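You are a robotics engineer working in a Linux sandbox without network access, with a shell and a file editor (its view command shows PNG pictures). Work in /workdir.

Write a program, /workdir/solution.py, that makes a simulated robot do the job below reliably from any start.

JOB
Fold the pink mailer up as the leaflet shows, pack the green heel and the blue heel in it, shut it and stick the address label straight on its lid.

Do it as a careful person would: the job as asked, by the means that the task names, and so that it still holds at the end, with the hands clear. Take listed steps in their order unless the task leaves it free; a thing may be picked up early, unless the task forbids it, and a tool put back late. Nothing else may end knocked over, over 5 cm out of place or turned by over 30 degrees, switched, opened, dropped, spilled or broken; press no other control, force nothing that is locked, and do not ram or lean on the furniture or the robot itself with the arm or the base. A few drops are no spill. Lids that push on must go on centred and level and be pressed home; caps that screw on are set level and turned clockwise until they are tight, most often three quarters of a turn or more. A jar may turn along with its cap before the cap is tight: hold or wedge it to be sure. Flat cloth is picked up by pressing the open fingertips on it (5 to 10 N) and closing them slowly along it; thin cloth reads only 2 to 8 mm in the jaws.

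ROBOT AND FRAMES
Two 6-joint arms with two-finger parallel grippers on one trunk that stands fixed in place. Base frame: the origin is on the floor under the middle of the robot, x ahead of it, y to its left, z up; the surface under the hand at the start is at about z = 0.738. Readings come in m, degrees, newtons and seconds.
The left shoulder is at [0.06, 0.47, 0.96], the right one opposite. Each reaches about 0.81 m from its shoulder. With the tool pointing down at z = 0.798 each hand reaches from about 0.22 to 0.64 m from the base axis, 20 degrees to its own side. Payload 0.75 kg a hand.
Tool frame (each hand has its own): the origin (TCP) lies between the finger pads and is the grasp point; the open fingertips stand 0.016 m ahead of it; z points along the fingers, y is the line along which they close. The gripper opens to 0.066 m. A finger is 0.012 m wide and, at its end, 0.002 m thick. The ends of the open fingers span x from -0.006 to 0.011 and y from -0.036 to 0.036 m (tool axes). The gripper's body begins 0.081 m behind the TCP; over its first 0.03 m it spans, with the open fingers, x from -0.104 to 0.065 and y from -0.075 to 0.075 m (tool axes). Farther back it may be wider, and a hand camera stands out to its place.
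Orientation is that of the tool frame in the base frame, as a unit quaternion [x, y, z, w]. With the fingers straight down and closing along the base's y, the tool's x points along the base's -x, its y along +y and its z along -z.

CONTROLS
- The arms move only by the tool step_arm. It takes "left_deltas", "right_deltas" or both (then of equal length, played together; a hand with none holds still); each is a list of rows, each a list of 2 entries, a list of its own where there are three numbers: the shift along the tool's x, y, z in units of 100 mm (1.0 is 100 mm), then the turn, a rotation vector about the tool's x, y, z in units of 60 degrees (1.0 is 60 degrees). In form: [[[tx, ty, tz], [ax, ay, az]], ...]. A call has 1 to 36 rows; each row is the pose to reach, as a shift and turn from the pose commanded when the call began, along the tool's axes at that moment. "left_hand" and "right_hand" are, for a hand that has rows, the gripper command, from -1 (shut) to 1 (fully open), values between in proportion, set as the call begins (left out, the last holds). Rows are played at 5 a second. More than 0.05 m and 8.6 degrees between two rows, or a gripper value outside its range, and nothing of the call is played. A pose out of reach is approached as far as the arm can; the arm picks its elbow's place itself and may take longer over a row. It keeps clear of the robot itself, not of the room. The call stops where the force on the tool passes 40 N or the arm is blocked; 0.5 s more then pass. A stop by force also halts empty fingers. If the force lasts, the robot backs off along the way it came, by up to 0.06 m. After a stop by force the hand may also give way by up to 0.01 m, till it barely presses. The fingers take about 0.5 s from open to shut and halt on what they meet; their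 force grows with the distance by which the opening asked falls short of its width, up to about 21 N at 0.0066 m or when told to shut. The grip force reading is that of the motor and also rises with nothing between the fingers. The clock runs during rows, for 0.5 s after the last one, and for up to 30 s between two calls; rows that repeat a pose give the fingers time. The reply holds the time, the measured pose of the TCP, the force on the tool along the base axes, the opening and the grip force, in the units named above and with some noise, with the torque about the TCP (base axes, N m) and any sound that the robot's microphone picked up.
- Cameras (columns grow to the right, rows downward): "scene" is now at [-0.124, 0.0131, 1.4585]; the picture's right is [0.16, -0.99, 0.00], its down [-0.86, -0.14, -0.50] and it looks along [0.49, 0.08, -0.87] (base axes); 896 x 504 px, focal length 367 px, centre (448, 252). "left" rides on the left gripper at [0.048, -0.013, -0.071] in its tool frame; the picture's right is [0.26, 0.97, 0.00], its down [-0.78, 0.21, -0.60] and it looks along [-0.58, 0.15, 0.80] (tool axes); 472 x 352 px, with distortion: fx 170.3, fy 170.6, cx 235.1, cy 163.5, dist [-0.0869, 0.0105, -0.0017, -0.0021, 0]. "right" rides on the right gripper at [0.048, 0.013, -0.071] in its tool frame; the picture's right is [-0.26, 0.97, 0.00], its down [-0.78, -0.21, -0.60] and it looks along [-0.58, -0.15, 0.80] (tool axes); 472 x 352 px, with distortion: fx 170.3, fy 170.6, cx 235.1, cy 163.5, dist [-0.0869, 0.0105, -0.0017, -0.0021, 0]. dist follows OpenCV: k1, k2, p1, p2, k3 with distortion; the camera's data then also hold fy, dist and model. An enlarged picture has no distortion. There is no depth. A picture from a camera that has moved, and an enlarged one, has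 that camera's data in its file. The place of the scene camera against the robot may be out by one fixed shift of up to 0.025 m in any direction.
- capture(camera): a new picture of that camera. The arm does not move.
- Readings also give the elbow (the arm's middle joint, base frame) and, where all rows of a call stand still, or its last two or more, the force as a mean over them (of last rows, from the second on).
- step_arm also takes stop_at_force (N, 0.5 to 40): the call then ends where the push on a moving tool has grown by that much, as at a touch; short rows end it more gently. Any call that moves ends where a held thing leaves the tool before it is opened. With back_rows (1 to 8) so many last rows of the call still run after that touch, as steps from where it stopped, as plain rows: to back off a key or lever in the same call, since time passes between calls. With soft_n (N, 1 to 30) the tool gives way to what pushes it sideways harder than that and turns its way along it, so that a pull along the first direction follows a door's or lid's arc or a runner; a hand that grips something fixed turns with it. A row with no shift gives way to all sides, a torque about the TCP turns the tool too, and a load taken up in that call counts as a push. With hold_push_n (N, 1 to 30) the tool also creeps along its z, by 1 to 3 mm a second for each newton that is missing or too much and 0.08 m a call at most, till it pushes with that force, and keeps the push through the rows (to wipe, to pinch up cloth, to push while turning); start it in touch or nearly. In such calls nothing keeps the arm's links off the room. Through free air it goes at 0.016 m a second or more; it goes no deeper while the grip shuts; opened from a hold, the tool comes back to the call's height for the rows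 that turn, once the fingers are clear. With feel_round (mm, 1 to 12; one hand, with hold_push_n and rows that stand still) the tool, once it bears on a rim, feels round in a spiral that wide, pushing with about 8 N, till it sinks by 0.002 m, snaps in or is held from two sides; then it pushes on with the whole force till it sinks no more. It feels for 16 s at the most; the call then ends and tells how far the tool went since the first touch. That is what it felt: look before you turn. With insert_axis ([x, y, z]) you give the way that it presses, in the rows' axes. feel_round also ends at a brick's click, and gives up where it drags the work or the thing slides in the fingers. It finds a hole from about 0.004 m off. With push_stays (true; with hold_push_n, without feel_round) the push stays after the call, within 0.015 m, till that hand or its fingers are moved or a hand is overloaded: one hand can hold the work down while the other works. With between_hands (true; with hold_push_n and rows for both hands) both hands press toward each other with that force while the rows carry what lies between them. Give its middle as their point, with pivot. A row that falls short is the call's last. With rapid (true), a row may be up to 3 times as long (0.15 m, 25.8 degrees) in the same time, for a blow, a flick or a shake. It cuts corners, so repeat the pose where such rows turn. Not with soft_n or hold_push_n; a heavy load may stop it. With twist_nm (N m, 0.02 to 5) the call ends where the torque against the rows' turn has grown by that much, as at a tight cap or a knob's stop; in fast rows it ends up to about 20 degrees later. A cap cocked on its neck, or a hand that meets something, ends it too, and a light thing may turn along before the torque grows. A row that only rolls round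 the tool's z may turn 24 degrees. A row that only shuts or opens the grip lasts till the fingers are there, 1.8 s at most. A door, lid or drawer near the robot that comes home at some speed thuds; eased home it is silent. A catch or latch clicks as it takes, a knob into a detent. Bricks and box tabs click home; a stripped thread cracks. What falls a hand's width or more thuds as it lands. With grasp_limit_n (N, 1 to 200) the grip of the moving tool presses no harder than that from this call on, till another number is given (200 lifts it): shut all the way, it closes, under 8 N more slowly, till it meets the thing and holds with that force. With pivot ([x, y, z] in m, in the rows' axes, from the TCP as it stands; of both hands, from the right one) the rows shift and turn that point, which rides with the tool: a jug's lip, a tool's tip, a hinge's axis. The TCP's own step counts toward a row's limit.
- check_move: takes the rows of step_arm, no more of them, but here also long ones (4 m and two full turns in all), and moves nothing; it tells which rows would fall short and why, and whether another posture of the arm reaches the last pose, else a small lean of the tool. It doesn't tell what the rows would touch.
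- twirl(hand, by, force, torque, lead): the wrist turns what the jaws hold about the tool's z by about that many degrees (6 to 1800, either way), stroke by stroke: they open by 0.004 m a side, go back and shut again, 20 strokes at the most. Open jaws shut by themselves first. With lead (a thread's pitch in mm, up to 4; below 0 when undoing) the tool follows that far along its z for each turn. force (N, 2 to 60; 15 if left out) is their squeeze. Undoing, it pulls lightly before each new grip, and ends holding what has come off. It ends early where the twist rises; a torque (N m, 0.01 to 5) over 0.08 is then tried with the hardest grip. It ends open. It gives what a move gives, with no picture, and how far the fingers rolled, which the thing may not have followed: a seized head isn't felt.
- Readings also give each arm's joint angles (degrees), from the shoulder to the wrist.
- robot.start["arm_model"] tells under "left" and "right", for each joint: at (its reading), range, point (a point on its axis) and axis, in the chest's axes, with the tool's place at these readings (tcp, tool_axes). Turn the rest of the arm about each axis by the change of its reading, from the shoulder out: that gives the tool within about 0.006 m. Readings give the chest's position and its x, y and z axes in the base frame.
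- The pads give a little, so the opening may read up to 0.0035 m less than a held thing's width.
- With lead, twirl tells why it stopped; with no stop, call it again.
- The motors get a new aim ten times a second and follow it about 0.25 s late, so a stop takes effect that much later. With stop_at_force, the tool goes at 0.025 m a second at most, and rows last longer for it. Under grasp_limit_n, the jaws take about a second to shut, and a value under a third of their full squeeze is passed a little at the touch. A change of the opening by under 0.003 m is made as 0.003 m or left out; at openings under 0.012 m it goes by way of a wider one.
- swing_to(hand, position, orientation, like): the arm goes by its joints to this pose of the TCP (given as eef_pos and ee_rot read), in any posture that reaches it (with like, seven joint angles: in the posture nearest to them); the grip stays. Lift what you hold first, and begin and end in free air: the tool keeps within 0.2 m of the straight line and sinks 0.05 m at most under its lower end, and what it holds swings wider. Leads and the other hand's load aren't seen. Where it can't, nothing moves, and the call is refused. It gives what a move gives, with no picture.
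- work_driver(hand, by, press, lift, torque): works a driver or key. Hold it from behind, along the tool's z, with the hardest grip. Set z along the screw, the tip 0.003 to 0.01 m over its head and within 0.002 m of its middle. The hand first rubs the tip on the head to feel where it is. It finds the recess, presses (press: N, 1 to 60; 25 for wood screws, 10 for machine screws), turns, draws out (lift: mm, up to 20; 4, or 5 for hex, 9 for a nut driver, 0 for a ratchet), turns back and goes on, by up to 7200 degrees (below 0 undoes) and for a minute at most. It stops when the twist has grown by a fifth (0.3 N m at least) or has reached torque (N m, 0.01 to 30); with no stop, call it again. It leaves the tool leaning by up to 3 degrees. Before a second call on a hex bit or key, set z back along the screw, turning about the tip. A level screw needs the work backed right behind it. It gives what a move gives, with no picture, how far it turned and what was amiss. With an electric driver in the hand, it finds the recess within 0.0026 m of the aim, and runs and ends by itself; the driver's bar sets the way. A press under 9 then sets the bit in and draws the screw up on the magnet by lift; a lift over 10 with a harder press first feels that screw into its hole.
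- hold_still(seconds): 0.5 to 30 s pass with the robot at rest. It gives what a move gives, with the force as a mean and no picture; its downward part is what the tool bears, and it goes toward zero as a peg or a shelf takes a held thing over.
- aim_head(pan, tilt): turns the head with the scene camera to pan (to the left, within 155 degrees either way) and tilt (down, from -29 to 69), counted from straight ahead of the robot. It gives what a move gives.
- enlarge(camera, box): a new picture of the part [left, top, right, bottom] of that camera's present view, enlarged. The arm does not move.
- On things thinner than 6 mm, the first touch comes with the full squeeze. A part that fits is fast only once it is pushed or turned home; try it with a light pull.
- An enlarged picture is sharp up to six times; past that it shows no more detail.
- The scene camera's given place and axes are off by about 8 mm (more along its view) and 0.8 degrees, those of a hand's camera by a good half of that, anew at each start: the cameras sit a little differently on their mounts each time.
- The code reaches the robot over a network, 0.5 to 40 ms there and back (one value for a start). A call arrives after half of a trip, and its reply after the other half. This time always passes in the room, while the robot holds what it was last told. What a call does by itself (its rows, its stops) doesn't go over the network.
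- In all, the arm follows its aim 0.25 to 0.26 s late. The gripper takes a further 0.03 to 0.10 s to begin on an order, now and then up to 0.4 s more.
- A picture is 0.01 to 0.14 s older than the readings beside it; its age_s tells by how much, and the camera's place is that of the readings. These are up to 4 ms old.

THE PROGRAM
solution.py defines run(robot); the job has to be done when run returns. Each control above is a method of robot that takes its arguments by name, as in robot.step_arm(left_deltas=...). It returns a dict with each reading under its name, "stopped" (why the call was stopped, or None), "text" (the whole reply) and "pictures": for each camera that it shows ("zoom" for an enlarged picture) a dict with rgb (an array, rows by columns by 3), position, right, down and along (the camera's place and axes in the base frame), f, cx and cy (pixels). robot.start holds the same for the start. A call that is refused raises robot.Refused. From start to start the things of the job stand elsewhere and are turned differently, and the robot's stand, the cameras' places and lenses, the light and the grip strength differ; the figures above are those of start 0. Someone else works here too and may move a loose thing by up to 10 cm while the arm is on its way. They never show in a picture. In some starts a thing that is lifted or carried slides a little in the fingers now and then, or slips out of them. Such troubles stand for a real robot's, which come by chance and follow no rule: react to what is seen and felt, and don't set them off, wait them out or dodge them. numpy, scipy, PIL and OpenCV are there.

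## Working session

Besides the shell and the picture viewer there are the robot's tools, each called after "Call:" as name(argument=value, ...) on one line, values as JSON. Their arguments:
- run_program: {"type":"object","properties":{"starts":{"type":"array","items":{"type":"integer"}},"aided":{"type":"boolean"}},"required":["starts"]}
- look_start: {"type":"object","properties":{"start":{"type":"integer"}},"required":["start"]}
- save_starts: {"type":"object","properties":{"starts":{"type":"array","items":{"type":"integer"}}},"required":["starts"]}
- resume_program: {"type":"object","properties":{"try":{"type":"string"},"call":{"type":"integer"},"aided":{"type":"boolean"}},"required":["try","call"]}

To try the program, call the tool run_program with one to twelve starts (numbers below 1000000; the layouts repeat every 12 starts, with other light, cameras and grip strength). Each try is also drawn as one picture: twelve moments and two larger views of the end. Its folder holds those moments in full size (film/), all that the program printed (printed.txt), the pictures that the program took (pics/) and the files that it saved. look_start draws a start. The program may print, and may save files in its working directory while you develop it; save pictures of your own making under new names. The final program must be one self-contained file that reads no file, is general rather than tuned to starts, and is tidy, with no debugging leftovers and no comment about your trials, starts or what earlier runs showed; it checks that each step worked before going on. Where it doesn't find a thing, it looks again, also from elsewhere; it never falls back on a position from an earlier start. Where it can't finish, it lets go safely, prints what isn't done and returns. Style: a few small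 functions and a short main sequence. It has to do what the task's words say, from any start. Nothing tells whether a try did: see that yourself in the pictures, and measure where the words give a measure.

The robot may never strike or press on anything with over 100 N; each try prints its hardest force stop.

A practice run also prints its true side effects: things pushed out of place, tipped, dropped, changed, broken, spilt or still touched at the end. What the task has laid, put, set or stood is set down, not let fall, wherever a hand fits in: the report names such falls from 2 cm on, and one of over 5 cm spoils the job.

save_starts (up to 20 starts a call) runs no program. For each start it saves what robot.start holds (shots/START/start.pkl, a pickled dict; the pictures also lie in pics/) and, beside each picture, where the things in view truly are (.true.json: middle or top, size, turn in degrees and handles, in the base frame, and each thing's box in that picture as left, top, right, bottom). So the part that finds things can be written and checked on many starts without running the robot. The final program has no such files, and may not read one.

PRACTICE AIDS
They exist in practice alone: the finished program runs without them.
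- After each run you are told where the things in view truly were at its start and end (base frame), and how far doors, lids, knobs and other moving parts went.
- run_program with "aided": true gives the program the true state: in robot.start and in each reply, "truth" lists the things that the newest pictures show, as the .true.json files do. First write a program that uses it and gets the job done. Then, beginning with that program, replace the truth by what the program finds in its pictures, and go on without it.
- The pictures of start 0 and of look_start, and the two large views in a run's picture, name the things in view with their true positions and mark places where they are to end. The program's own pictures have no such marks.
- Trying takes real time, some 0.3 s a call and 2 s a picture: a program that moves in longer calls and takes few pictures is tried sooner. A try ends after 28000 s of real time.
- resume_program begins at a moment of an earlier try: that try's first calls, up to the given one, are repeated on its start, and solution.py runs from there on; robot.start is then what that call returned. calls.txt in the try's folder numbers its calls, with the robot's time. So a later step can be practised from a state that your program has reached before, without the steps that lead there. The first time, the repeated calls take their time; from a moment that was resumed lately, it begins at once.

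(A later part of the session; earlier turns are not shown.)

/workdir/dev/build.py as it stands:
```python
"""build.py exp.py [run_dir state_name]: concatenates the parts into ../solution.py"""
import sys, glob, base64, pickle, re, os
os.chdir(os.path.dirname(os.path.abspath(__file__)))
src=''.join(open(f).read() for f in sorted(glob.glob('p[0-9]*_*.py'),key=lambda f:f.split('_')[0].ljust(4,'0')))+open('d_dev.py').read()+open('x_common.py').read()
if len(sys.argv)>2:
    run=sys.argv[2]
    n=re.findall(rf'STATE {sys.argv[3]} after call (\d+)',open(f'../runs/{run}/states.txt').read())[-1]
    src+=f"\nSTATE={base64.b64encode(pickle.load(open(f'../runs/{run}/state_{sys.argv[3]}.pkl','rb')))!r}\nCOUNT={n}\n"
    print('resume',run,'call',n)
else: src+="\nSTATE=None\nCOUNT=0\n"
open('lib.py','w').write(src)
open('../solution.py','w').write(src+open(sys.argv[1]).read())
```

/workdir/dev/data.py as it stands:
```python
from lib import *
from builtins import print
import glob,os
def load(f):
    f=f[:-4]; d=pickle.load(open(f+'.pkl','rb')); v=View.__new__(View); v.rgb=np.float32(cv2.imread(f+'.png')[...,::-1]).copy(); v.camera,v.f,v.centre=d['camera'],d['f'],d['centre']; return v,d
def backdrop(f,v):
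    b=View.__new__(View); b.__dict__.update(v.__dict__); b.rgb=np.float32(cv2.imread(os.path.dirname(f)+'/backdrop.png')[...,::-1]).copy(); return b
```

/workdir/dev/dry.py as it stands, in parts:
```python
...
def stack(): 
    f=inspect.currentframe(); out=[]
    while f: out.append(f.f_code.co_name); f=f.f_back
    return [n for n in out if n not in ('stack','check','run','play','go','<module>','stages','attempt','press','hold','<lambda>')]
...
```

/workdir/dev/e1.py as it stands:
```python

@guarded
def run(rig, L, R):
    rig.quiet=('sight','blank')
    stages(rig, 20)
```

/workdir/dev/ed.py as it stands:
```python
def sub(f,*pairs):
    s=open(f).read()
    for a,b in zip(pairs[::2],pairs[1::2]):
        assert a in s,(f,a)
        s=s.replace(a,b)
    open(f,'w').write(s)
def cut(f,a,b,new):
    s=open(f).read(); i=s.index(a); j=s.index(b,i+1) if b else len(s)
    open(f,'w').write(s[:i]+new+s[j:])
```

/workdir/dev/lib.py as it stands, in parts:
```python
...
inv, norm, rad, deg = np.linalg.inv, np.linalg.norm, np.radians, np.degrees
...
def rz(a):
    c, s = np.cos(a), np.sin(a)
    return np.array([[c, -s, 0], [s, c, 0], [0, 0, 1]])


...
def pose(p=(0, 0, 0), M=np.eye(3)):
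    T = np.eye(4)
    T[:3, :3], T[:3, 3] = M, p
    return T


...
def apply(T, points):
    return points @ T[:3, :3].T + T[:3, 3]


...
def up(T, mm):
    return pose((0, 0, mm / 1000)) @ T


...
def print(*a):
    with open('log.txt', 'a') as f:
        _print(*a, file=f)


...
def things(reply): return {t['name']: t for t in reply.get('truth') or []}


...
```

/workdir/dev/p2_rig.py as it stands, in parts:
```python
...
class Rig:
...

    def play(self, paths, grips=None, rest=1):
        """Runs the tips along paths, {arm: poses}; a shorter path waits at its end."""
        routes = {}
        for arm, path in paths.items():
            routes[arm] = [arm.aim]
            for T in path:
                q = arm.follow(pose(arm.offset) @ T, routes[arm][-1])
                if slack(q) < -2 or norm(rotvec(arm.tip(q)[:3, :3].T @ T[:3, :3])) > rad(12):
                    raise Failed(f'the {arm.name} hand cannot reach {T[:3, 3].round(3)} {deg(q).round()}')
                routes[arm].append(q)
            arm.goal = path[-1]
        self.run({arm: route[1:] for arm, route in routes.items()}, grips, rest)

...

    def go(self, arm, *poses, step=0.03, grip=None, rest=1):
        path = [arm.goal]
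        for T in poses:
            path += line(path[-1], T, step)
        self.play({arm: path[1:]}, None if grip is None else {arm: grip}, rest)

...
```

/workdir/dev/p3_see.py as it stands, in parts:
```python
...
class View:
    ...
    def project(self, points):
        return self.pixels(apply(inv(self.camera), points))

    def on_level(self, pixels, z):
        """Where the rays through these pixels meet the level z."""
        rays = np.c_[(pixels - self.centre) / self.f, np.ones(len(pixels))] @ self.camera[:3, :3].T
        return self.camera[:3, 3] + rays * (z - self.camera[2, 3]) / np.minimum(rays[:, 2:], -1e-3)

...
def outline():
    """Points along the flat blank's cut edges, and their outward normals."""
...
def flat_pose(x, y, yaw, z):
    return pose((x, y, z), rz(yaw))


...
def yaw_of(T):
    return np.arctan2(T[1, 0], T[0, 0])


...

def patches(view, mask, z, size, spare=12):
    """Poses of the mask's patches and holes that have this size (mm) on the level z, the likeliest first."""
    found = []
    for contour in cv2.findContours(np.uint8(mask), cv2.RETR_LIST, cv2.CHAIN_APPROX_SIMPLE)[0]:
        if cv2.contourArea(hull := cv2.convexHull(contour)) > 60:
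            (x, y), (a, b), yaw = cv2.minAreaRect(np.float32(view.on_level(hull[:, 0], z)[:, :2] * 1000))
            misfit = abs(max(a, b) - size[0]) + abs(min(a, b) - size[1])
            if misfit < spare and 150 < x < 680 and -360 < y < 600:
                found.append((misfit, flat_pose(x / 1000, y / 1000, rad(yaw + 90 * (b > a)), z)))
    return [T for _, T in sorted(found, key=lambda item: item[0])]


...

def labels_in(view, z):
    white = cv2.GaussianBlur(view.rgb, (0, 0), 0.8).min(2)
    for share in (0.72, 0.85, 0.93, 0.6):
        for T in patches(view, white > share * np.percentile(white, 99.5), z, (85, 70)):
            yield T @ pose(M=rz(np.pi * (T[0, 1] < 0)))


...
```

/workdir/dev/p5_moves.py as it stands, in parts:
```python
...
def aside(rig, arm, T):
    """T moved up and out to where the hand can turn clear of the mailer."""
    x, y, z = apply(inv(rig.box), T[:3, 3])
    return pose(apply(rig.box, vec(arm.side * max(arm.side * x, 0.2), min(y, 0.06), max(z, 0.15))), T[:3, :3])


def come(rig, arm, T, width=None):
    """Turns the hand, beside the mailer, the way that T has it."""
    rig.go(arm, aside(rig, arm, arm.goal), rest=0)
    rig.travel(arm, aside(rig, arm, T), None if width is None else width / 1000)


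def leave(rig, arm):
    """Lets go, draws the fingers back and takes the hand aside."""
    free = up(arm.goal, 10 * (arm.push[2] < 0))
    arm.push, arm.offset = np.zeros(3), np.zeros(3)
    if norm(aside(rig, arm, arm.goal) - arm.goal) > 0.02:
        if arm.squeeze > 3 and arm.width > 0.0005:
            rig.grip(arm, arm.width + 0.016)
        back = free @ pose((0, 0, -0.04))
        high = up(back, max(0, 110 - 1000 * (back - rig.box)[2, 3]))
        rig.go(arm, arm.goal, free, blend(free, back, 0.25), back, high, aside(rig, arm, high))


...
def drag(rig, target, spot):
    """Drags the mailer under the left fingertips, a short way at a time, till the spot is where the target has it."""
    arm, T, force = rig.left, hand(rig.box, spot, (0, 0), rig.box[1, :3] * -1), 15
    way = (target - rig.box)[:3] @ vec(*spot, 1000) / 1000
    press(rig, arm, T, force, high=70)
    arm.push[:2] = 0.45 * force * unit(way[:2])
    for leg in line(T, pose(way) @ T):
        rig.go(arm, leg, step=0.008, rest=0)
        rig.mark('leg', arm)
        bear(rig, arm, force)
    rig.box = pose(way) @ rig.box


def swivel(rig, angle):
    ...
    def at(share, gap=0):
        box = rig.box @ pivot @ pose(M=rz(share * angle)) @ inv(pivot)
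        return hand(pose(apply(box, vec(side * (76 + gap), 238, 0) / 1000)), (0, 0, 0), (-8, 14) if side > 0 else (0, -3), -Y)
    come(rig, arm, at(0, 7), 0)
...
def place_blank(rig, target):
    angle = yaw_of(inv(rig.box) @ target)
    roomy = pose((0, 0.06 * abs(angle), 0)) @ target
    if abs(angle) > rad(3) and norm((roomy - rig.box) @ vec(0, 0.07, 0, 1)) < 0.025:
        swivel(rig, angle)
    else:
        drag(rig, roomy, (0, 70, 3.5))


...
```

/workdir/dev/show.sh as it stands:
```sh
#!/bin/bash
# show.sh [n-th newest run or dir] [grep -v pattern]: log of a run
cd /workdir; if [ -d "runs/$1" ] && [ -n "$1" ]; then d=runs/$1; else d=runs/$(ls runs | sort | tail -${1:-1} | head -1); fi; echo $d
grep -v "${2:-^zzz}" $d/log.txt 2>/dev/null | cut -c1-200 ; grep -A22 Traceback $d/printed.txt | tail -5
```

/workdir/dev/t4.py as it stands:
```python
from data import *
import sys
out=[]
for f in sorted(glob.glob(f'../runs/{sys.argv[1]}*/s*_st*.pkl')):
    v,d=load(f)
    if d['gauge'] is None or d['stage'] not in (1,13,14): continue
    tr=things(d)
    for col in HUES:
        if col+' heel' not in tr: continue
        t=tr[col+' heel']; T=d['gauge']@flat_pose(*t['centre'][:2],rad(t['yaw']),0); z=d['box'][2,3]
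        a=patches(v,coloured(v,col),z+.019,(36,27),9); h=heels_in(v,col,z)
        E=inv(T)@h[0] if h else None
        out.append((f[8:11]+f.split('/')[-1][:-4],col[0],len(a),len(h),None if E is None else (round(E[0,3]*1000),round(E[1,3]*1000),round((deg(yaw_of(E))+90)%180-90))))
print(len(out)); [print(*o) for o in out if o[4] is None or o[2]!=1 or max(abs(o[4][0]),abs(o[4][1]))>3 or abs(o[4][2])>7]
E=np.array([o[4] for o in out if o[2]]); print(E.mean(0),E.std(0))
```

```bash
cd /workdir/dev; python3 - <<'EOF'
from ed import *
cut('p3_see.py','def patches(','def labels_in','''def ellipse(points):
    """The middle, the sizes and the turn of the ellipse that spreads as this outline does."""
    m = cv2.moments(points)
    spread, ways = np.linalg.eigh(np.array([[m['mu20'], m['mu11']], [m['mu11'], m['mu02']]]) / m['m00'])
    return (m['m10'] / m['m00'], m['m01'] / m['m00']), 4 * np.sqrt(abs(spread)), deg(np.arctan2(ways[1, 0], ways[0, 0]))


def patches(view, mask, z, measure, size, spare):
    """Poses of the mask's patches and holes that measure this size (mm) on the level z, the likeliest first."""
    found = []
    for contour in cv2.findContours(np.uint8(mask), cv2.RETR_LIST, cv2.CHAIN_APPROX_SIMPLE)[0]:
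        if cv2.contourArea(hull := cv2.convexHull(contour)) > 60:
            points = np.float32(view.on_level(hull[:, 0], z)[:, :2] * 1000)
            if (abs(points - (410, 120)) < (310, 520)).all():
                (x, y), (a, b), yaw = measure(points)
                misfit = abs(max(a, b) - size[0]) + abs(min(a, b) - size[1])
                if misfit < spare:
                    found.append((misfit, flat_pose(x / 1000, y / 1000, rad(yaw + 90 * (b > a)), z)))
    return [T for _, T in sorted(found, key=lambda item: item[0])]


COLOURS = ('green', 'blue')


def coloured(view, colour):
    red, green, blue = cv2.split(cv2.GaussianBlur(view.rgb, (0, 0), 0.8))
    return green > np.maximum(1.08 * red, blue) + 6 if colour == 'green' else blue > np.maximum(1.2 * red, green) + 10


def heels_in(view, colour, table):
    """A heel is best measured by the inlay in its top, else by its outline."""
    find = partial(patches, view, coloured(view, colour), table + 0.0145, ellipse)
    outlines = find((59, 52), 22)
    inlays = [T for T in find((38, 28), 10) if any(norm((T - heel)[:2, 3]) < 0.014 for heel in outlines)]
    return [up(T, -14.5) for T in inlays or outlines]


''')
sub('p3_see.py',"z, (85, 70)","z, cv2.minAreaRect, (85, 70), 12")
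for f in ('p6_job.py','t4.py'): sub(f,'HUES','COLOURS')
sub('t4.py',"z+.019,(36,27),9","z+.0145,ellipse,(38,28),10","print(len(out)); [print(*o) for o in out if","print(len(out)); [print(*o,end='; ') for o in out if",
"        t=tr[col+' heel'];","        if min(tr[col+' heel'].get('box',[9]))<3: continue\n        t=tr[col+' heel'];")
EOF
python3 build.py e1.py; python3 t4.py 0[78]
```

```text
136
078s005_st1 g 1 1 (-1, 0, -17); 078s005_st1 b 1 1 (-1, 0, 20); 078s006_st1 g 1 1 (-1, 0, -17); 078s006_st1 b 1 1 (-1, 0, 20); 078s007_st1_left b 1 1 (-2, -1, 14); 078s008_st1 g 1 1 (-1, 0, -18); 078s008_st1 b 1 1 (-1, 0, 21); 078s010_st1 g 1 1 (-1, 0, -17); 078s010_st1 b 1 1 (-1, 0, 20); 078s011_st1 g 1 1 (-1, 0, -18); 078s011_st1 b 1 1 (-1, 0, 20); 078s012_st1 g 1 1 (-1, 0, -18); 078s012_st1 b 1 1 (-1, 0, 20); 078s013_st1_left g 1 1 (0, -1, -10); 078s014_st1 g 1 1 (-1, 0, -18); 078s014_st1 b 1 1 (-1, 0, 20); 078s015_st1_left g 1 1 (0, -1, -9); 078s016_st1_left b 1 1 (-1, -1, 28); 078s017_st1 g 1 1 (-1, 0, -16); 078s017_st1 b 1 1 (-1, 0, 20); 078s018_st1 g 1 1 (-1, 0, -17); 078s018_st1 b 1 1 (-1, 0, 20); 078s019_st1_left b 1 1 (-1, -1, 13); 078s020_st1 g 1 1 (-1, 0, -18); 078s020_st1 b 1 1 (-1, 0, 20); 078s022_st1_left b 0 0 None; 078s023_st1 g 0 0 None; 078s023_st1 b 1 1 (-1, 0, 22); 078s024_st1 g 1 1 (-1, 1, -15); 078s024_st1 b 1 1 (-1, 0, 20); 078s025_st1 g 1 1 (-1, 1, -15); 078s025_st1 b 1 1 (-1, 0, 20); 078s026_st1_left g 1 1 (-1, 0, -13); 078s026_st1_left b 1 1 (-1, -1, 14); 078s027_st1 g 1 1 (-1, 1, -14); 078s027_st1 b 1 1 (-1, 0, 20); 078s028_st1_left g 1 1 (0, 0, -9); 078s028_st1_left b 1 1 (-1, -1, 8); 078s029_st1 g 1 1 (-1, 1, -15); 078s029_st1 b 1 1 (-1, 0, 20); 078s030_st1 g 1 1 (-1, 1, -15); 078s030_st1 b 1 1 (-1, 0, 20); 078s031_st1_left g 1 1 (0, 0, -13); 078s031_st1_left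 b 1 1 (-1, -1, 19); 078s032_st1 g 1 1 (-1, 1, -15); 078s032_st1 b 1 1 (-1, 0, 20); 078s033_st1_left g 1 1 (0, 0, -15); 078s034_st1 g 0 0 None; 078s034_st1 b 1 1 (-1, 0, 22); 078s035_st1 g 0 1 (11, 6, 83); 078s035_st1 b 0 0 None; 078s036_st1 g 0 1 (13, 6, 82); 078s036_st1 b 0 0 None; 078s037_st1 g 0 1 (12, 6, 81); 078s037_st1 b 0 0 None; 078s038_st1 g 0 1 (11, 6, 80); 078s038_st1 b 0 0 None; 078s039_st1 g 1 0 None; 078s039_st1 b 0 0 None; 079s005_st1 g 1 1 (-1, 0, -17); 079s005_st1 b 1 1 (-1, 0, 20); 079s006_st1 g 1 1 (-1, 0, -17); 079s006_st1 b 1 1 (-1, 0, 20); 079s007_st1_left b 1 1 (-1, -1, 16); 079s008_st1 g 1 1 (-1, 0, -18); 079s008_st1 b 1 1 (-1, 0, 20); 079s009_st1_left g 1 1 (0, 0, -11); 079s010_st1 g 1 1 (-1, 0, -18); 079s010_st1 b 1 1 (-1, 0, 20); 079s011_st1 g 1 1 (-1, 0, -18); 079s011_st1 b 1 1 (-1, 0, 20); 079s012_st1 g 1 1 (-1, 0, -17); 079s012_st1 b 1 1 (-1, 0, 20); 079s013_st1_left b 1 1 (-2, -1, 29); 079s014_st1 g 1 1 (-1, 0, -18); 079s014_st1 b 1 1 (-1, 0, 20); 079s016_st1_left b 1 1 (-2, -1, 28); 079s017_st1 g 0 0 None; 079s017_st1 b 1 1 (-1, 0, 22); 079s018_st1 g 1 1 (-1, 1, -15); 079s018_st1 b 1 1 (-1, 0, 20); 079s019_st1 g 1 1 (-1, 1, -15); 079s019_st1 b 1 1 (-1, 0, 20); 079s021_st1 g 1 1 (-1, 1, -17); 079s021_st1 b 1 1 (-1, 0, 20); 079s022_st1_left g 1 1 (0, 0, -14); 079s023_st1 g 1 1 (-1, 1, -17); 079s023_st1 b 1 1 (-1, 0, 20); 079s024_st1 g 1 1 (-1, 1, -15); 079s024_st1 b 1 1 (-1, 0, 20); 079s025_st1_left b 1 1 (-1, -1, 17); 079s026_st1 g 1 1 (-1, 1, -14); 079s026_st1 b 1 1 (-1, 0, 20); 079s027_st1_left g 1 1 (0, 0, -11); 079s028_st1 g 0 0 None; 079s028_st1 b 1 1 (-1, 0, 22); 083s006_st1 g 1 1 (-1, -2, 10); 083s006_st1 b 1 1 (-3, 0, -20); 083s007_st1 g 1 1 (-1, -2, 10); 083s007_st1 b 1 1 (-3, 0, -20); 083s008_st1 g 1 1 (-1, -2, 9); 083s008_st1 b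 1 1 (-3, 0, -20); 083s009_st1_left b 0 1 (-3, 3, -8); 083s010_st1 g 1 1 (-1, -2, 10); 083s010_st1 b 1 1 (-3, 0, -20); 083s011_st1_left g 1 1 (-1, -1, 16); 083s011_st1_left b 0 1 (-4, 1, -4); 083s012_st1 g 1 1 (-1, -2, 9); 083s012_st1 b 1 1 (-3, 0, -20); 083s013_st1_left g 1 1 (-1, -1, 30); 083s013_st1_left b 0 1 (-6, 3, -8); 083s014_st1 g 1 1 (-1, -2, 10); 083s014_st1 b 1 1 (-3, 0, -17); Traceback (most recent call last):
  File "/workdir/dev/t4.py", line 16, in <module>
    E=np.array([o[4] for o in out if o[2]]); print(E.mean(0),E.std(0))
ValueError: setting an array element with a sequence. The requested array has an inhomogeneous shape after 1 dimensions. The detected shape was (119,) + inhomogeneous part.
```

```bash
cd /workdir/dev; python3 - <<'EOF'
from data import *
tiles=[]
for f,col in [('078_start0/s013_st1_left','green'),('078_start0/s015_st1_left','green'),('078_start0/s019_st1_left','green'),('079_start0/s016_st1_left','green'),('083_start11/s011_st1_left','green'),('083_start11/s011_st1_left','blue'),('083_start11/s014_st1','blue'),('083_start11/s014_st1','green')]:
    v,d=load(f'../runs/{f}.pkl'); t=things(d).get(col+' heel')
    if not t: print(f); continue
    T=d['gauge']@flat_pose(*t['centre'][:2],rad(t['yaw']),0); T[2,3]=d['box'][2,3]+.0145
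    g=np.stack(np.meshgrid(np.arange(-45,45,.25),-np.arange(-40,40,.25),[0]),-1)[:,:,0]/1000; u=np.float32(v.project(apply(T,g)))
    im=cv2.remap(v.rgb,u[...,0],u[...,1],cv2.INTER_CUBIC).clip(0,255).astype(np.uint8); m=cv2.remap(np.float32(coloured(v,col)),u[...,0],u[...,1],cv2.INTER_LINEAR)>.5
    cv2.drawContours(im,cv2.findContours(np.uint8(m),cv2.RETR_LIST,1)[0],-1,(255,0,0)); im[::40,20::40]=255; tiles.append(im)
tiles+=[tiles[0]*0]*(8-len(tiles)); cv2.imwrite('../pics/m.png',np.vstack([np.hstack(tiles[:4]),np.hstack(tiles[4:])])[...,::-1])
EOF
```

```text
(no output)
```

View /workdir/pics/m.png

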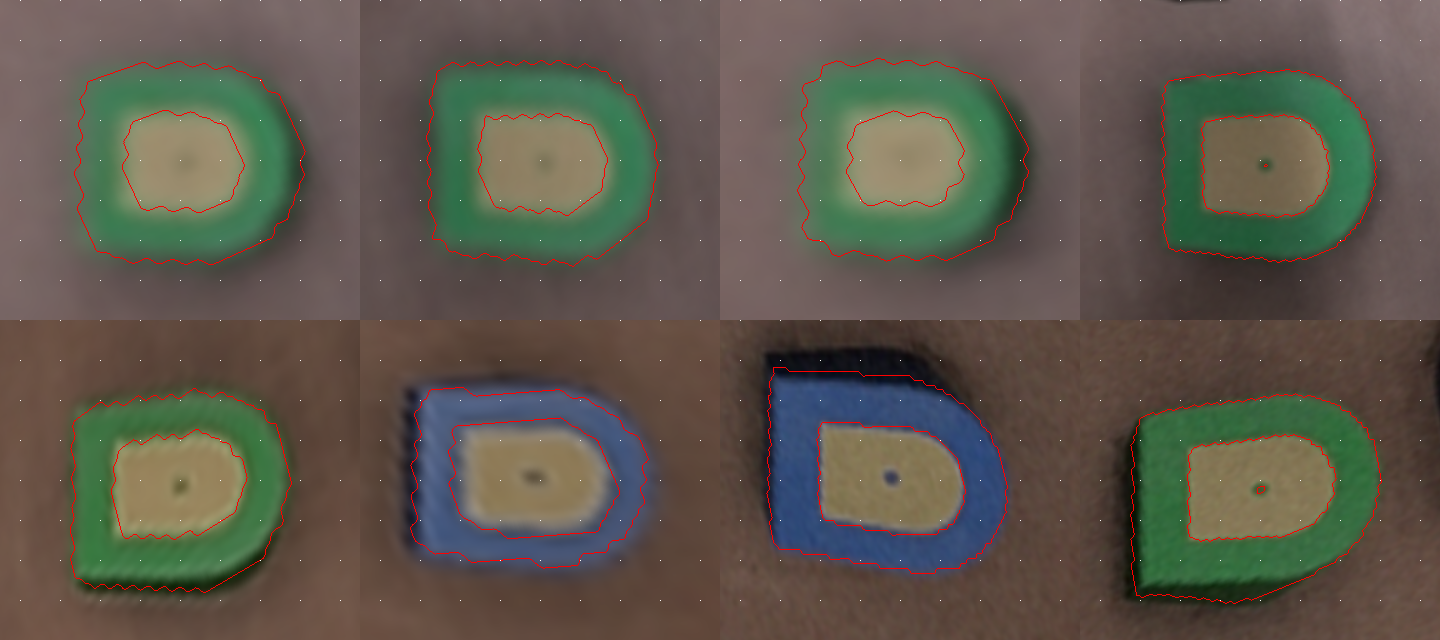

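```bash
cd /workdir/dev; python3 - <<'EOF'
from ed import *
cut('p3_see.py','def ellipse(','COLOURS =','''TURNS = np.array([rz(rad(yaw)) for yaw in range(360)])


def patches(view, mask, z, shapes):
    """Poses on the level z of the things in the mask that have one of these shapes (mm), the likeliest first."""
    found, ways = [], TURNS[::5, :2, 0]
    for contour, shape in product(cv2.findContours(np.uint8(mask), cv2.RETR_LIST, cv2.CHAIN_APPROX_SIMPLE)[0], shapes):
        if cv2.contourArea(hull := cv2.convexHull(contour)) > 200:
            points = view.on_level(hull[:, 0], z)
            ray = points.mean(0) - view.camera[:3, 3]
            reach = (np.c_[ways, ways @ ray[:2] / -ray[2]] @ TURNS @ shape.T).max(2)
            gaps = (1000 * points[:, :2] @ ways.T).max(0) - reach
            middles = gaps @ ways * 2 / len(ways)
            gaps -= middles @ ways.T
            yaw = gaps.std(1).argmin()
            misfit = gaps[yaw].std() + 0.25 * abs(gaps[yaw].mean())
            if misfit < 1.8 and (abs(middles[yaw] - (410, 120)) < (270, 480)).all():
                found.append((misfit, flat_pose(*middles[yaw] / 1000, rad(yaw), z)))
    patches.misfits = sorted(round(m, 2) for m, _ in found)
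    return [T for _, T in sorted(found, key=lambda item: item[0])]


HEEL = np.array([(x, y, 15 + 0.145 * x) for x, y in [(-27.5, -22), (-27.5, 22), *(TURNS[np.r_[-90:91:15], :2, 0] * 23.5 + (4, 0))]])
LABEL = np.array(list(product((-42.5, 42.5), (-35, 35), (0,))))
''')
cut('p3_see.py','def heels_in(','def labels_in','''def heels_in(view, colour, table):
    """A heel's sides may be too dark to show their colour."""
    return patches(view, coloured(view, colour), table, (HEEL, np.vstack([HEEL, HEEL * (1, 1, 0)])))


''')
sub('p3_see.py',"z, cv2.minAreaRect, (85, 70), 12","z, (LABEL,)")
cut('t4.py',"        a=patches",None,'''        h=heels_in(v,col,z); E=inv(T)@h[0] if h else None
        out.append((f[8:11]+f.split('/')[-1][:4]+f[-8:-7],col[0],patches.misfits[:1],None if E is None else (round(E[0,3]*1000),round(E[1,3]*1000),round(deg(yaw_of(E))))))
np.set_printoptions(legacy='1.25'); bad=[o for o in out if o[3] is None or max(abs(o[3][0]),abs(o[3][1]))>3 or abs(o[3][2])>7]
print(len(out),len(bad)); [print(*o,end='; ') for o in bad[:24]]
E=np.array([(*o[3],o[2][0]) for o in out if o not in bad]); print(E.mean(0),E.std(0),E.max(0))
''')
EOF
python3 build.py e1.py; python3 t4.py 0[78]
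```

```text
136 40
078s007l g [1.26] (4, 0, 2); 078s007l b [] None; 078s013l g [1.15] (5, -1, 2); 078s013l b [] None; 078s016l b [] None; 078s019l g [1.26] (5, 0, 0); 078s019l b [] None; 078s022l b [] None; 078s023_ g [] None; 078s026l b [] None; 078s031l b [] None; 078s034_ g [] None; 078s035_ g [] None; 078s035_ b [] None; 078s036_ g [] None; 078s036_ b [] None; 078s037_ g [] None; 078s037_ b [] None; 078s038_ g [] None; 078s038_ b [] None; 078s039_ g [] None; 078s039_ b [] None; 079s007l g [1.23] (4, 0, 1); 079s007l b [] None; [ 0.  -0.2 -0.9  1.5] [1.4 1.9 1.7 0.3] [3.  2.  4.  1.8]
```

```bash
cd /workdir/dev; python3 - <<'EOF'
from ed import *
sub('p3_see.py',"misfit < 1.8","misfit < 2.6","[(-27.5, -22), (-27.5, 22), *(TURNS[np.r_[-90:91:15], :2, 0] * 23.5 + (4, 0))]","[(-26.5, -21), (-26.5, 21), *(TURNS[np.r_[-90:91:15], :2, 0] * 22.5 + (4, 0))]")
EOF
python3 build.py e1.py; python3 t4.py 0[78];  python3 build.py e1.py 083_start11 1
```

```text
136 28
078s007l b [] None; 078s013l g [1.34] (4, -1, 2); 078s013l b [] None; 078s019l g [1.45] (5, 0, 0); 078s019l b [] None; 078s022l b [] None; 078s023_ g [] None; 078s026l b [] None; 078s031l b [] None; 078s034_ g [] None; 078s035_ g [] None; 078s035_ b [] None; 078s036_ g [] None; 078s036_ b [] None; 078s037_ g [] None; 078s037_ b [] None; 078s038_ g [2.52] (9, 2, -91); 078s038_ b [] None; 078s039_ g [] None; 078s039_ b [] None; 079s007l b [] None; 079s013l b [] None; 079s017_ g [] None; 079s025l b [] None; [-0.1  0.1 -0.6  1.3] [1.3 1.8 1.5 0.2] [3.  3.  4.  1.8]
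resume 083_start11 call 49
```

Call:
resume_program(try="083_start11", call=49, aided=true)

```text
start 11: the program ran to its end; ended at 145 s after 39 calls; force stops 0; side effects: sp box flap is still touched; picture: runs/084_start11/film.png
truly, at the start (base frame, m): pink mailer middle [0.337, 0.186, 0.733], turned -118.0 degrees; green heel middle [0.36, 0.471, 0.741], turned 0.0 degrees; pink mailer inside top [0.34, 0.184, 0.735], turned -118.0 degrees; blue heel middle [0.436, 0.503, 0.741], turned 100.0 degrees; address label middle [0.438, -0.143, 0.807], turned -79.0 degrees; pink mailer right wall top middle [0.264, 0.052, 0.733], turned to 0.0 degrees (shut 90.0, open 0.0); pink mailer right outer wall middle [0.28, 0.081, 0.733], turned to -0.0 degrees (shut 90.0, open 0.0); pink mailer right inner wall middle [0.249, 0.022, 0.733], turned to 0.0 degrees (shut 90.0, open 0.0); pink mailer right back ear middle [0.358, 0.051, 0.733], turned to 0.0 degrees (shut 90.0, open 0.0); pink mailer right front ear middle [0.212, 0.13, 0.733], turned to -0.0 degrees (shut 90.0, open 0.0); pink mailer back wall middle [0.411, 0.146, 0.733], turned to -0.0 degrees (shut 90.0, open 0.0); pink mailer right lid wing middle [0.437, 0.019, 0.733], turned to 0.0 degrees (shut 90.0, open 0.0); pink mailer front wall middle [0.262, 0.226, 0.733], turned to 0.0 degrees (shut 90.0, open 0.0); pink mailer lid middle [0.484, 0.107, 0.733], turned to -0.0 degrees (shut 90.0, open 0.0); pink mailer left front ear middle [0.315, 0.321, 0.733], turned to -0.0 degrees (shut 90.0, open 0.0); pink mailer left inner wall middle [0.425, 0.35, 0.733], turned to 0.0 degrees (shut 90.0, open 0.0)
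truly, at the end (base frame, m): pink mailer middle [0.266, 0.234, 0.733], turned -92.0 degrees; green heel middle [0.36, 0.471, 0.741], turned 0.0 degrees; pink mailer inside top [0.27, 0.234, 0.735], turned -92.0 degrees; blue heel middle [0.436, 0.503, 0.741], turned 100.0 degrees; address label middle [0.438, -0.143, 0.807], turned -79.0 degrees; pink mailer tuck flap middle [0.512, 0.227, 0.733], turned to -0.0 degrees (shut 90.0, open 0.0); pink mailer right lid wing middle [0.43, 0.13, 0.733], turned to 0.0 degrees (shut 90.0, open 0.0); pink mailer lid middle [0.433, 0.229, 0.733], turned to -0.0 degrees (shut 90.0, open 0.0); pink mailer right back ear middle [0.345, 0.123, 0.733], turned to 0.1 degrees (shut 90.0, open 0.0); pink mailer back wall middle [0.35, 0.232, 0.733], turned to -0.0 degrees (shut 90.0, open 0.0); pink mailer left lid wing middle [0.437, 0.328, 0.733], turned to 0.1 degrees (shut 90.0, open 0.0); mailer leaflet middle [0.729, 0.093, 0.864], turned -91.0 degrees; pink mailer left back ear middle [0.352, 0.34, 0.733], turned to 0.0 degrees (shut 90.0, open 0.0); pink mailer right outer wall middle [0.262, 0.115, 0.733], turned to 0.0 degrees (shut 90.0, open 0.0); pink mailer right wall top middle [0.261, 0.082, 0.733], turned to 0.0 degrees (shut 90.0, open 0.0); pink mailer right inner wall middle [0.26, 0.048, 0.733], turned to 0.0 degrees (shut 90.0, open 0.0)
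truly, parts that move: pink mailer right wall top turns from 90 (shut) to 0 (open) degrees: 0 at the start, 0 to 0 on the way, 0 at the end; pink mailer right outer wall turns from 90 (shut) to 0 (open) degrees: -0 at the start, -0 to -0 on the way, 0 at the end; pink mailer right inner wall turns from 90 (shut) to 0 (open) degrees: 0 at the start, 0 to 0 on the way, 0 at the end; pink mailer right back ear turns from 90 (shut) to 0 (open) degrees: 0 at the start, 0 to 0.1 on the way, 0.1 at the end; pink mailer right front ear turns from 90 (shut) to 0 (open) degrees: -0 at the start, -0 to -0 on the way, -0 at the end; pink mailer back wall turns from 90 (shut) to 0 (open) degrees: -0 at the start, -0 to -0 on the way, -0 at the end; pink mailer right lid wing turns from 90 (shut) to 0 (open) degrees: 0 at the start, 0 to 0 on the way, 0 at the end; pink mailer front wall turns from 90 (shut) to 0 (open) degrees: 0 at the start, 0 to 0 on the way, -0 at the end
```

```bash
cd /workdir; dev/show.sh 1 ' leg\|swivel'
```

```text
runs/084_start11
 look s3 0s cover 0.84 moved 0.5 -0.0 -0.0 err 0.5 0.0 -0.0 
   ~ box moved 9.1 -23.9 -2.8 call 62 l(14,38,2)
   ~ box moved 8.9 -23.3 -1.0 call 67 l(24,13,2)
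   ~ box moved 10.8 -22.8 -1.2 call 69 l(35,-12,2)
 look s4 0s cover 0.79 moved -10.5 4.7 -4.7 err -0.4 0.5 0.2 
  landed3 | l (82,235,0) m(-1,-3,0) F(-4,-9,6) w0.0 g16.7 |  | off 0.7 -0.5 -0.1
   ~ box moved -9.8 -1.6 7.9 call 84 l(34,246,1)
   ~ box moved -8.9 -1.4 7.4 call 85 l(-9,250,1)
   ~ box moved -9.8 -3.6 7.9 call 86 l(-54,243,1)
   ~ box moved -9.1 -2.0 8.1 call 87 l(-98,233,1)
FAILED the left hand cannot reach [0.3 0.4 0.9] [   8.  -14.  139.    1.   45. -172.]
  failed s5 | l (74,240,1) m(-2,2,1) F(6,6,1) w0.0 g16.6 | r (512,-197,308) m(1,1,2) F(2,-1,-2) w66.0 g0.2 |  | off -4.9 -4.9 -1.2
```

```bash
cd /workdir/dev; python3 - <<'EOF'
from ed import *
sub('p5_moves.py',"pose((0, 0.06 * abs(angle), 0))","pose((0, -0.1 * min(angle, 0), 0))","rig.box[1, :3] * -1","rig.box[1, :3]",
"(76 + gap), 238, 0) / 1000)), (0, 0, 0), (-8, 14) if side > 0 else (0, -3), -Y)","(78 + gap), 238, 0) / 1000)), (0, 0, 0), (-8, 14) if side > 0 else (0, -3), -X)",
"back, high, aside(rig, arm, high))","back, high, aside(rig, arm, high), spare=90)",
"rig.go(arm, aside(rig, arm, arm.goal), rest=0)","rig.go(arm, aside(rig, arm, arm.goal), rest=0, spare=90)")
sub('p2_rig.py',"def play(self, paths, grips=None, rest=1):","def play(self, paths, grips=None, rest=1, spare=12):","> rad(12):","> rad(spare):",
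"a shorter path waits at its end.","a hand may be turned off its pose by spare degrees.",
"step=0.03, grip=None, rest=1):","step=0.03, grip=None, rest=1, spare=12):","else {arm: grip}, rest)","else {arm: grip}, rest, spare)")
EOF
python3 build.py e1.py 083_start11 1
```

```text
resume 083_start11 call 49
```

Call:
resume_program(try="083_start11", call=49, aided=true)

```text
start 11: the program ran to its end; ended at 612 s after 321 calls; force stops 0; side effects: none; picture: runs/085_start11/film.png
truly, at the start (base frame, m): pink mailer middle [0.337, 0.186, 0.733], turned -118.0 degrees; green heel middle [0.36, 0.471, 0.741], turned 0.0 degrees; pink mailer inside top [0.34, 0.184, 0.735], turned -118.0 degrees; blue heel middle [0.436, 0.503, 0.741], turned 100.0 degrees; address label middle [0.438, -0.143, 0.807], turned -79.0 degrees; pink mailer right wall top middle [0.264, 0.052, 0.733], turned to 0.0 degrees (shut 90.0, open 0.0); pink mailer right outer wall middle [0.28, 0.081, 0.733], turned to -0.0 degrees (shut 90.0, open 0.0); pink mailer right inner wall middle [0.249, 0.022, 0.733], turned to 0.0 degrees (shut 90.0, open 0.0); pink mailer right back ear middle [0.358, 0.051, 0.733], turned to 0.0 degrees (shut 90.0, open 0.0); pink mailer right front ear middle [0.212, 0.13, 0.733], turned to -0.0 degrees (shut 90.0, open 0.0); pink mailer back wall middle [0.411, 0.146, 0.733], turned to -0.0 degrees (shut 90.0, open 0.0); pink mailer right lid wing middle [0.437, 0.019, 0.733], turned to 0.0 degrees (shut 90.0, open 0.0); pink mailer front wall middle [0.262, 0.226, 0.733], turned to 0.0 degrees (shut 90.0, open 0.0); pink mailer lid middle [0.484, 0.107, 0.733], turned to -0.0 degrees (shut 90.0, open 0.0); pink mailer left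 front ear middle [0.315, 0.321, 0.733], turned to -0.0 degrees (shut 90.0, open 0.0); pink mailer left inner wall middle [0.425, 0.35, 0.733], turned to 0.0 degrees (shut 90.0, open 0.0)
truly, at the end (base frame, m): pink mailer middle [0.36, 0.181, 0.733], turned -90.0 degrees; green heel middle [0.36, 0.471, 0.741], turned 0.0 degrees; pink mailer inside top [0.364, 0.181, 0.735], turned -90.0 degrees; blue heel middle [0.436, 0.503, 0.741], turned 100.0 degrees; address label middle [0.438, -0.143, 0.807], turned -79.0 degrees; pink mailer left lid wing middle [0.457, 0.28, 0.839], turned to 0.6 degrees (shut 90.0, open 0.0); pink mailer left inner wall middle [0.361, 0.368, 0.733], turned to 0.2 degrees (shut 90.0, open 0.0); pink mailer left wall top middle [0.361, 0.334, 0.733], turned to -0.2 degrees (shut 90.0, open 0.0); pink mailer left back ear middle [0.404, 0.271, 0.769], turned to 79.3 degrees (shut 90.0, open 0.0); pink mailer left outer wall middle [0.361, 0.3, 0.733], turned to 0.0 degrees (shut 90.0, open 0.0); pink mailer right front ear middle [0.278, 0.073, 0.741], turned to 1.2 degrees (shut 90.0, open 0.0); pink mailer left front ear middle [0.279, 0.29, 0.741], turned to 0.0 degrees (shut 90.0, open 0.0); pink mailer right inner wall middle [0.36, -0.005, 0.733], turned to 0.2 degrees (shut 90.0, open 0.0); pink mailer right wall top middle [0.36, 0.029, 0.733], turned to 0.1 degrees (shut 90.0, open 0.0); pink mailer right outer wall middle [0.36, 0.062, 0.733], turned to -0.0 degrees (shut 90.0, open 0.0); pink mailer right back ear middle [0.404, 0.092, 0.769], turned to 80.0 degrees (shut 90.0, open 0.0)
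truly, parts that move: pink mailer right wall top turns from 90 (shut) to 0 (open) degrees: 0 at the start, -0.3 to 1.1 on the way, 0.1 at the end; pink mailer right outer wall turns from 90 (shut) to 0 (open) degrees: -0 at the start, -0.6 to 2.4 on the way, -0 at the end; pink mailer right inner wall turns from 90 (shut) to 0 (open) degrees: 0 at the start, 0 to 0.4 on the way, 0.2 at the end; pink mailer right back ear turns from 90 (shut) to 0 (open) degrees: 0 at the start, -26.2 to 156.1 on the way, 80 at the end; pink mailer right front ear turns from 90 (shut) to 0 (open) degrees: -0 at the start, -0 to 1.3 on the way, 1.2 at the end; pink mailer back wall turns from 90 (shut) to 0 (open) degrees: -0 at the start, -0 to 147.5 on the way, 67.3 at the end; pink mailer right lid wing turns from 90 (shut) to 0 (open) degrees: 0 at the start, 0 to 1.4 on the way, 1.4 at the end; pink mailer front wall turns from 90 (shut) to 0 (open) degrees: 0 at the start, -0.1 to 20.1 on the way, 15.1 at the end
```

```bash
cd /workdir; dev/show.sh 1 ' leg\|swivel' | sed -n '/^== 2/,$p'
```

```text
== 2 placing the mailer ok, call 105, t 172
  landed3 | l (14,247,3) m(-2,0,0) F(-3,-5,5) w65.8 g0.0 |  | off -1.0 0.2 -0.2
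  edge | l (14,251,11) m(-2,8,7) F(-3,17,-2) w44.2 g10.7 | r (27,123,6) m(1,-3,0) F(3,-14,27) w66.0 g0.1 | T9 | off -0.2 -1.5 0.4
  arc6 | l (13,252,23) m(-3,9,14) F(0,20,2) w34.7 g10.2 | T24 | off 0.1 -1.6 0.6
  arc12 | l (13,252,31) m(-3,11,16) F(0,21,5) w26.0 g8.7 | T33 | off 0.1 -1.7 0.7
  arc18 | l (13,251,39) m(-3,11,19) F(1,24,9) w13.3 g6.8 | T46 | off 0.1 -1.7 0.7
 look s7 0s cover 0.84 moved -2.5 0.5 0.3 err -0.4 0.8 -0.0 T17
== 3 lifting the tuck flap ok, call 135, t 225
   ! right hand out of reach, approached as far as the arm can: row 1 (row 1: the arm would meet the robot's body; short by 0.004 m and 0.0 degrees)
creasing the walls: a pose was out of reach
   ~ box moved 8.6 -1.9 0.5 call 146 r(201,16,134)
 look s8 0s cover 0.84 moved 8.0 -2.0 0.5 err 0.5 0.4 0.2 F18 B0
   ! right hand out of reach, approached as far as the arm can: row 1 (row 1: the arm would meet the robot's body; short by 0.01 m and 1.0 degrees)
creasing the walls: a pose was out of reach
 look s9 0s cover 0.84 moved -0.4 0.0 0.0 err 0.1 0.4 0.2 F18 B0
  pinch | l (48,228,37) m(-2,1,6) F(-10,-12,3) w2.1 g21.0 | T77 | off -2.1 -1.1 0.2
  carry | l (52,123,187) m(2,-1,4) F(-6,-6,-3) w2.1 g20.9 | B62 L3 T30 | off -2.0 -0.3 -0.0 t1
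   ~ box moved -48.6 111.0 0.7 call 186 l(50,134,183)
  carry | l (50,134,183) m(0,-1,5) F(-7,-9,-1) w2.1 g20.6 | B59 L3 T30 | off -4.3 1.4 -0.2 t1
 look s10 0s cover 0.82 moved -4.5 1.0 -0.2 err -0.2 -0.4 -0.0 B56 T42/30
  carry | l (50,60,238) m(0,-1,3) F(-6,-6,-2) w2.1 g20.8 | F20 B61 T23 ro2 | off -0.1 -1.7 -0.5 t20
   ~ box moved 0.2 19.3 -0.7 call 199 l(51,125,189)
  carry | l (51,125,189) m(1,2,9) F(-6,-5,3) w2.1 g21.1 | F20 B65 L3 T39 | off -0.5 18.3 -1.1
 look s11 0s cover 0.80 moved -0.5 17.5 -0.5 err -0.0 -0.8 0.6 F24
   ~ box moved 4.4 -8.8 1.8 call 202 l(53,100,188)
 look s12 0s cover 0.81 moved -1.0 5.0 0.0 err -0.3 2.6 -0.5 F20 T47/40
 look s13 0s cover 0.83 moved -0.5 5.0 0.2 err 0.2 2.6 -0.2 F20
 look s14 0s cover 0.77 moved 0.0 -1.5 -0.5 err 0.3 -0.8 0.4 F24/20 B56 T23/10
== 4 creasing the walls ok, call 210, t 340
  pressed34 | l (0,11,29) m(0,-1,0) F(3,11,7) w0.0 g15.8 | F20 B148 lbe-26 rbe-26 | off -1.4 -1.1 0.2
 look s15 0s cover 0.85 moved -4.5 -1.0 0.8 err -1.1 -1.0 0.4 B80 T26/9 lbe-12 rbe-6
== 5 the back wall ok, call 233, t 380
  ear35 | l (-122,11,15) m(-1,3,0) F(-1,7,-4) w56.1 g0.5 | lbe32 rbe-10 | off 0.8 0.6 -0.2
  ear95 | l (-82,-10,20) m(0,1,0) F(0,4,-4) w55.9 g0.1 | rbe-10 | off 0.8 0.6 -0.2
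  ear140 | l (-51,-2,21) m(0,-1,-1) F(-4,-4,3) w55.7 g0.0 | F20 B75 lbe130 rbe-10 | off 0.8 0.7 -0.3
  ear175 | l (-38,21,23) m(1,-1,0) F(-3,-4,2) w55.7 g0.1 | F20 B68 lbe155 rbe-10 | off 0.8 0.7 -0.3
 look s16 0s cover 0.81 moved 0.0 2.5 -0.5 err 0.2 0.5 -0.1 B70 lbe83
== 6 the left back ear ok, call 260, t 431
  ear35 | r (125,11,12) m(3,2,-3) F(-7,6,-4) w56.1 g0.6 | lbe79 rbe29 | off -0.2 -0.7 -0.0
  ear95 | r (81,-10,19) m(-1,1,0) F(6,-3,4) w55.9 g0.2 | lbe79 rbe94 | off -0.2 -0.7 -0.0
  ear140 | r (52,1,24) m(0,1,1) F(8,-4,2) w55.9 g0.1 | F20 B73 lbe79 rbe131 | off -0.5 -0.7 -0.0
  ear175 | r (37,21,25) m(-2,-1,2) F(9,-4,3) w55.7 g0.1 | F20 B67 lbe79 rbe156 | off -0.5 -0.7 -0.0
 look s17 0s cover 0.80 moved -0.5 0.0 0.0 err -0.3 0.8 -0.1 B70 rbe86/80
== 7 the right back ear ok, call 286, t 487
  front up | r (21,-13,58) m(-1,1,1) F(-4,1,3) w65.8 g0.0 | F15 B67 lbe79 rbe80 | off 0.0 -0.8 0.0
   ! right hand out of reach, approached as far as the arm can: row 4 (row 4: the arm would meet the robot's body; short by 0.006 m and 0.0 degrees)
the front wall: a pose was out of reach
 look s18 0s cover 0.79 moved -1.5 -1.0 0.3 err 0.1 0.8 0.0 F18 lfe-2 rfe2 rbe88/80
  front up | r (22,-12,53) m(1,3,-4) F(-3,2,2) w65.8 g0.1 | F15 B67 lbe79 rbe80 | off -0.3 -0.8 -0.0
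  pressed24 | r (36,-2,4) m(16,11,-25) F(-2,0,12) w0.0 g16.2 | F15 B67 lbe79 rbe80 | off -0.3 -0.8 -0.0
 look s19 0s cover 0.80 moved 0.0 1.0 0.0 err 0.1 1.7 0.1 F16 lfe-2 rfe3 rbe88/80
  front up | r (22,-16,54) m(0,-2,-3) F(-1,-1,1) w66.0 g0.0 | F15 B67 lbe79 rbe80 | off -0.3 -1.7 -0.1
   ! right hand out of reach, approached as far as the arm can: row 3 (row 3: the arm would meet the robot's body; short by 0.005 m and 0.0 degrees)
the front wall: a pose was out of reach
 look s20 0s cover 0.80 moved -2.0 -2.0 0.2 err 0.4 0.3 -0.0 F18 lfe-0 rfe2 rbe88/80
FAILED the front wall
  failed s21 | l (-200,-3,140) m(-2,-3,-10) F(0,-1,-4) w65.8 g0.1 | r (200,-106,154) m(-2,1,4) F(-6,3,-1) w0.0 g14.4 | lbe79 rbe80 | off -0.4 -0.3 0.0
```

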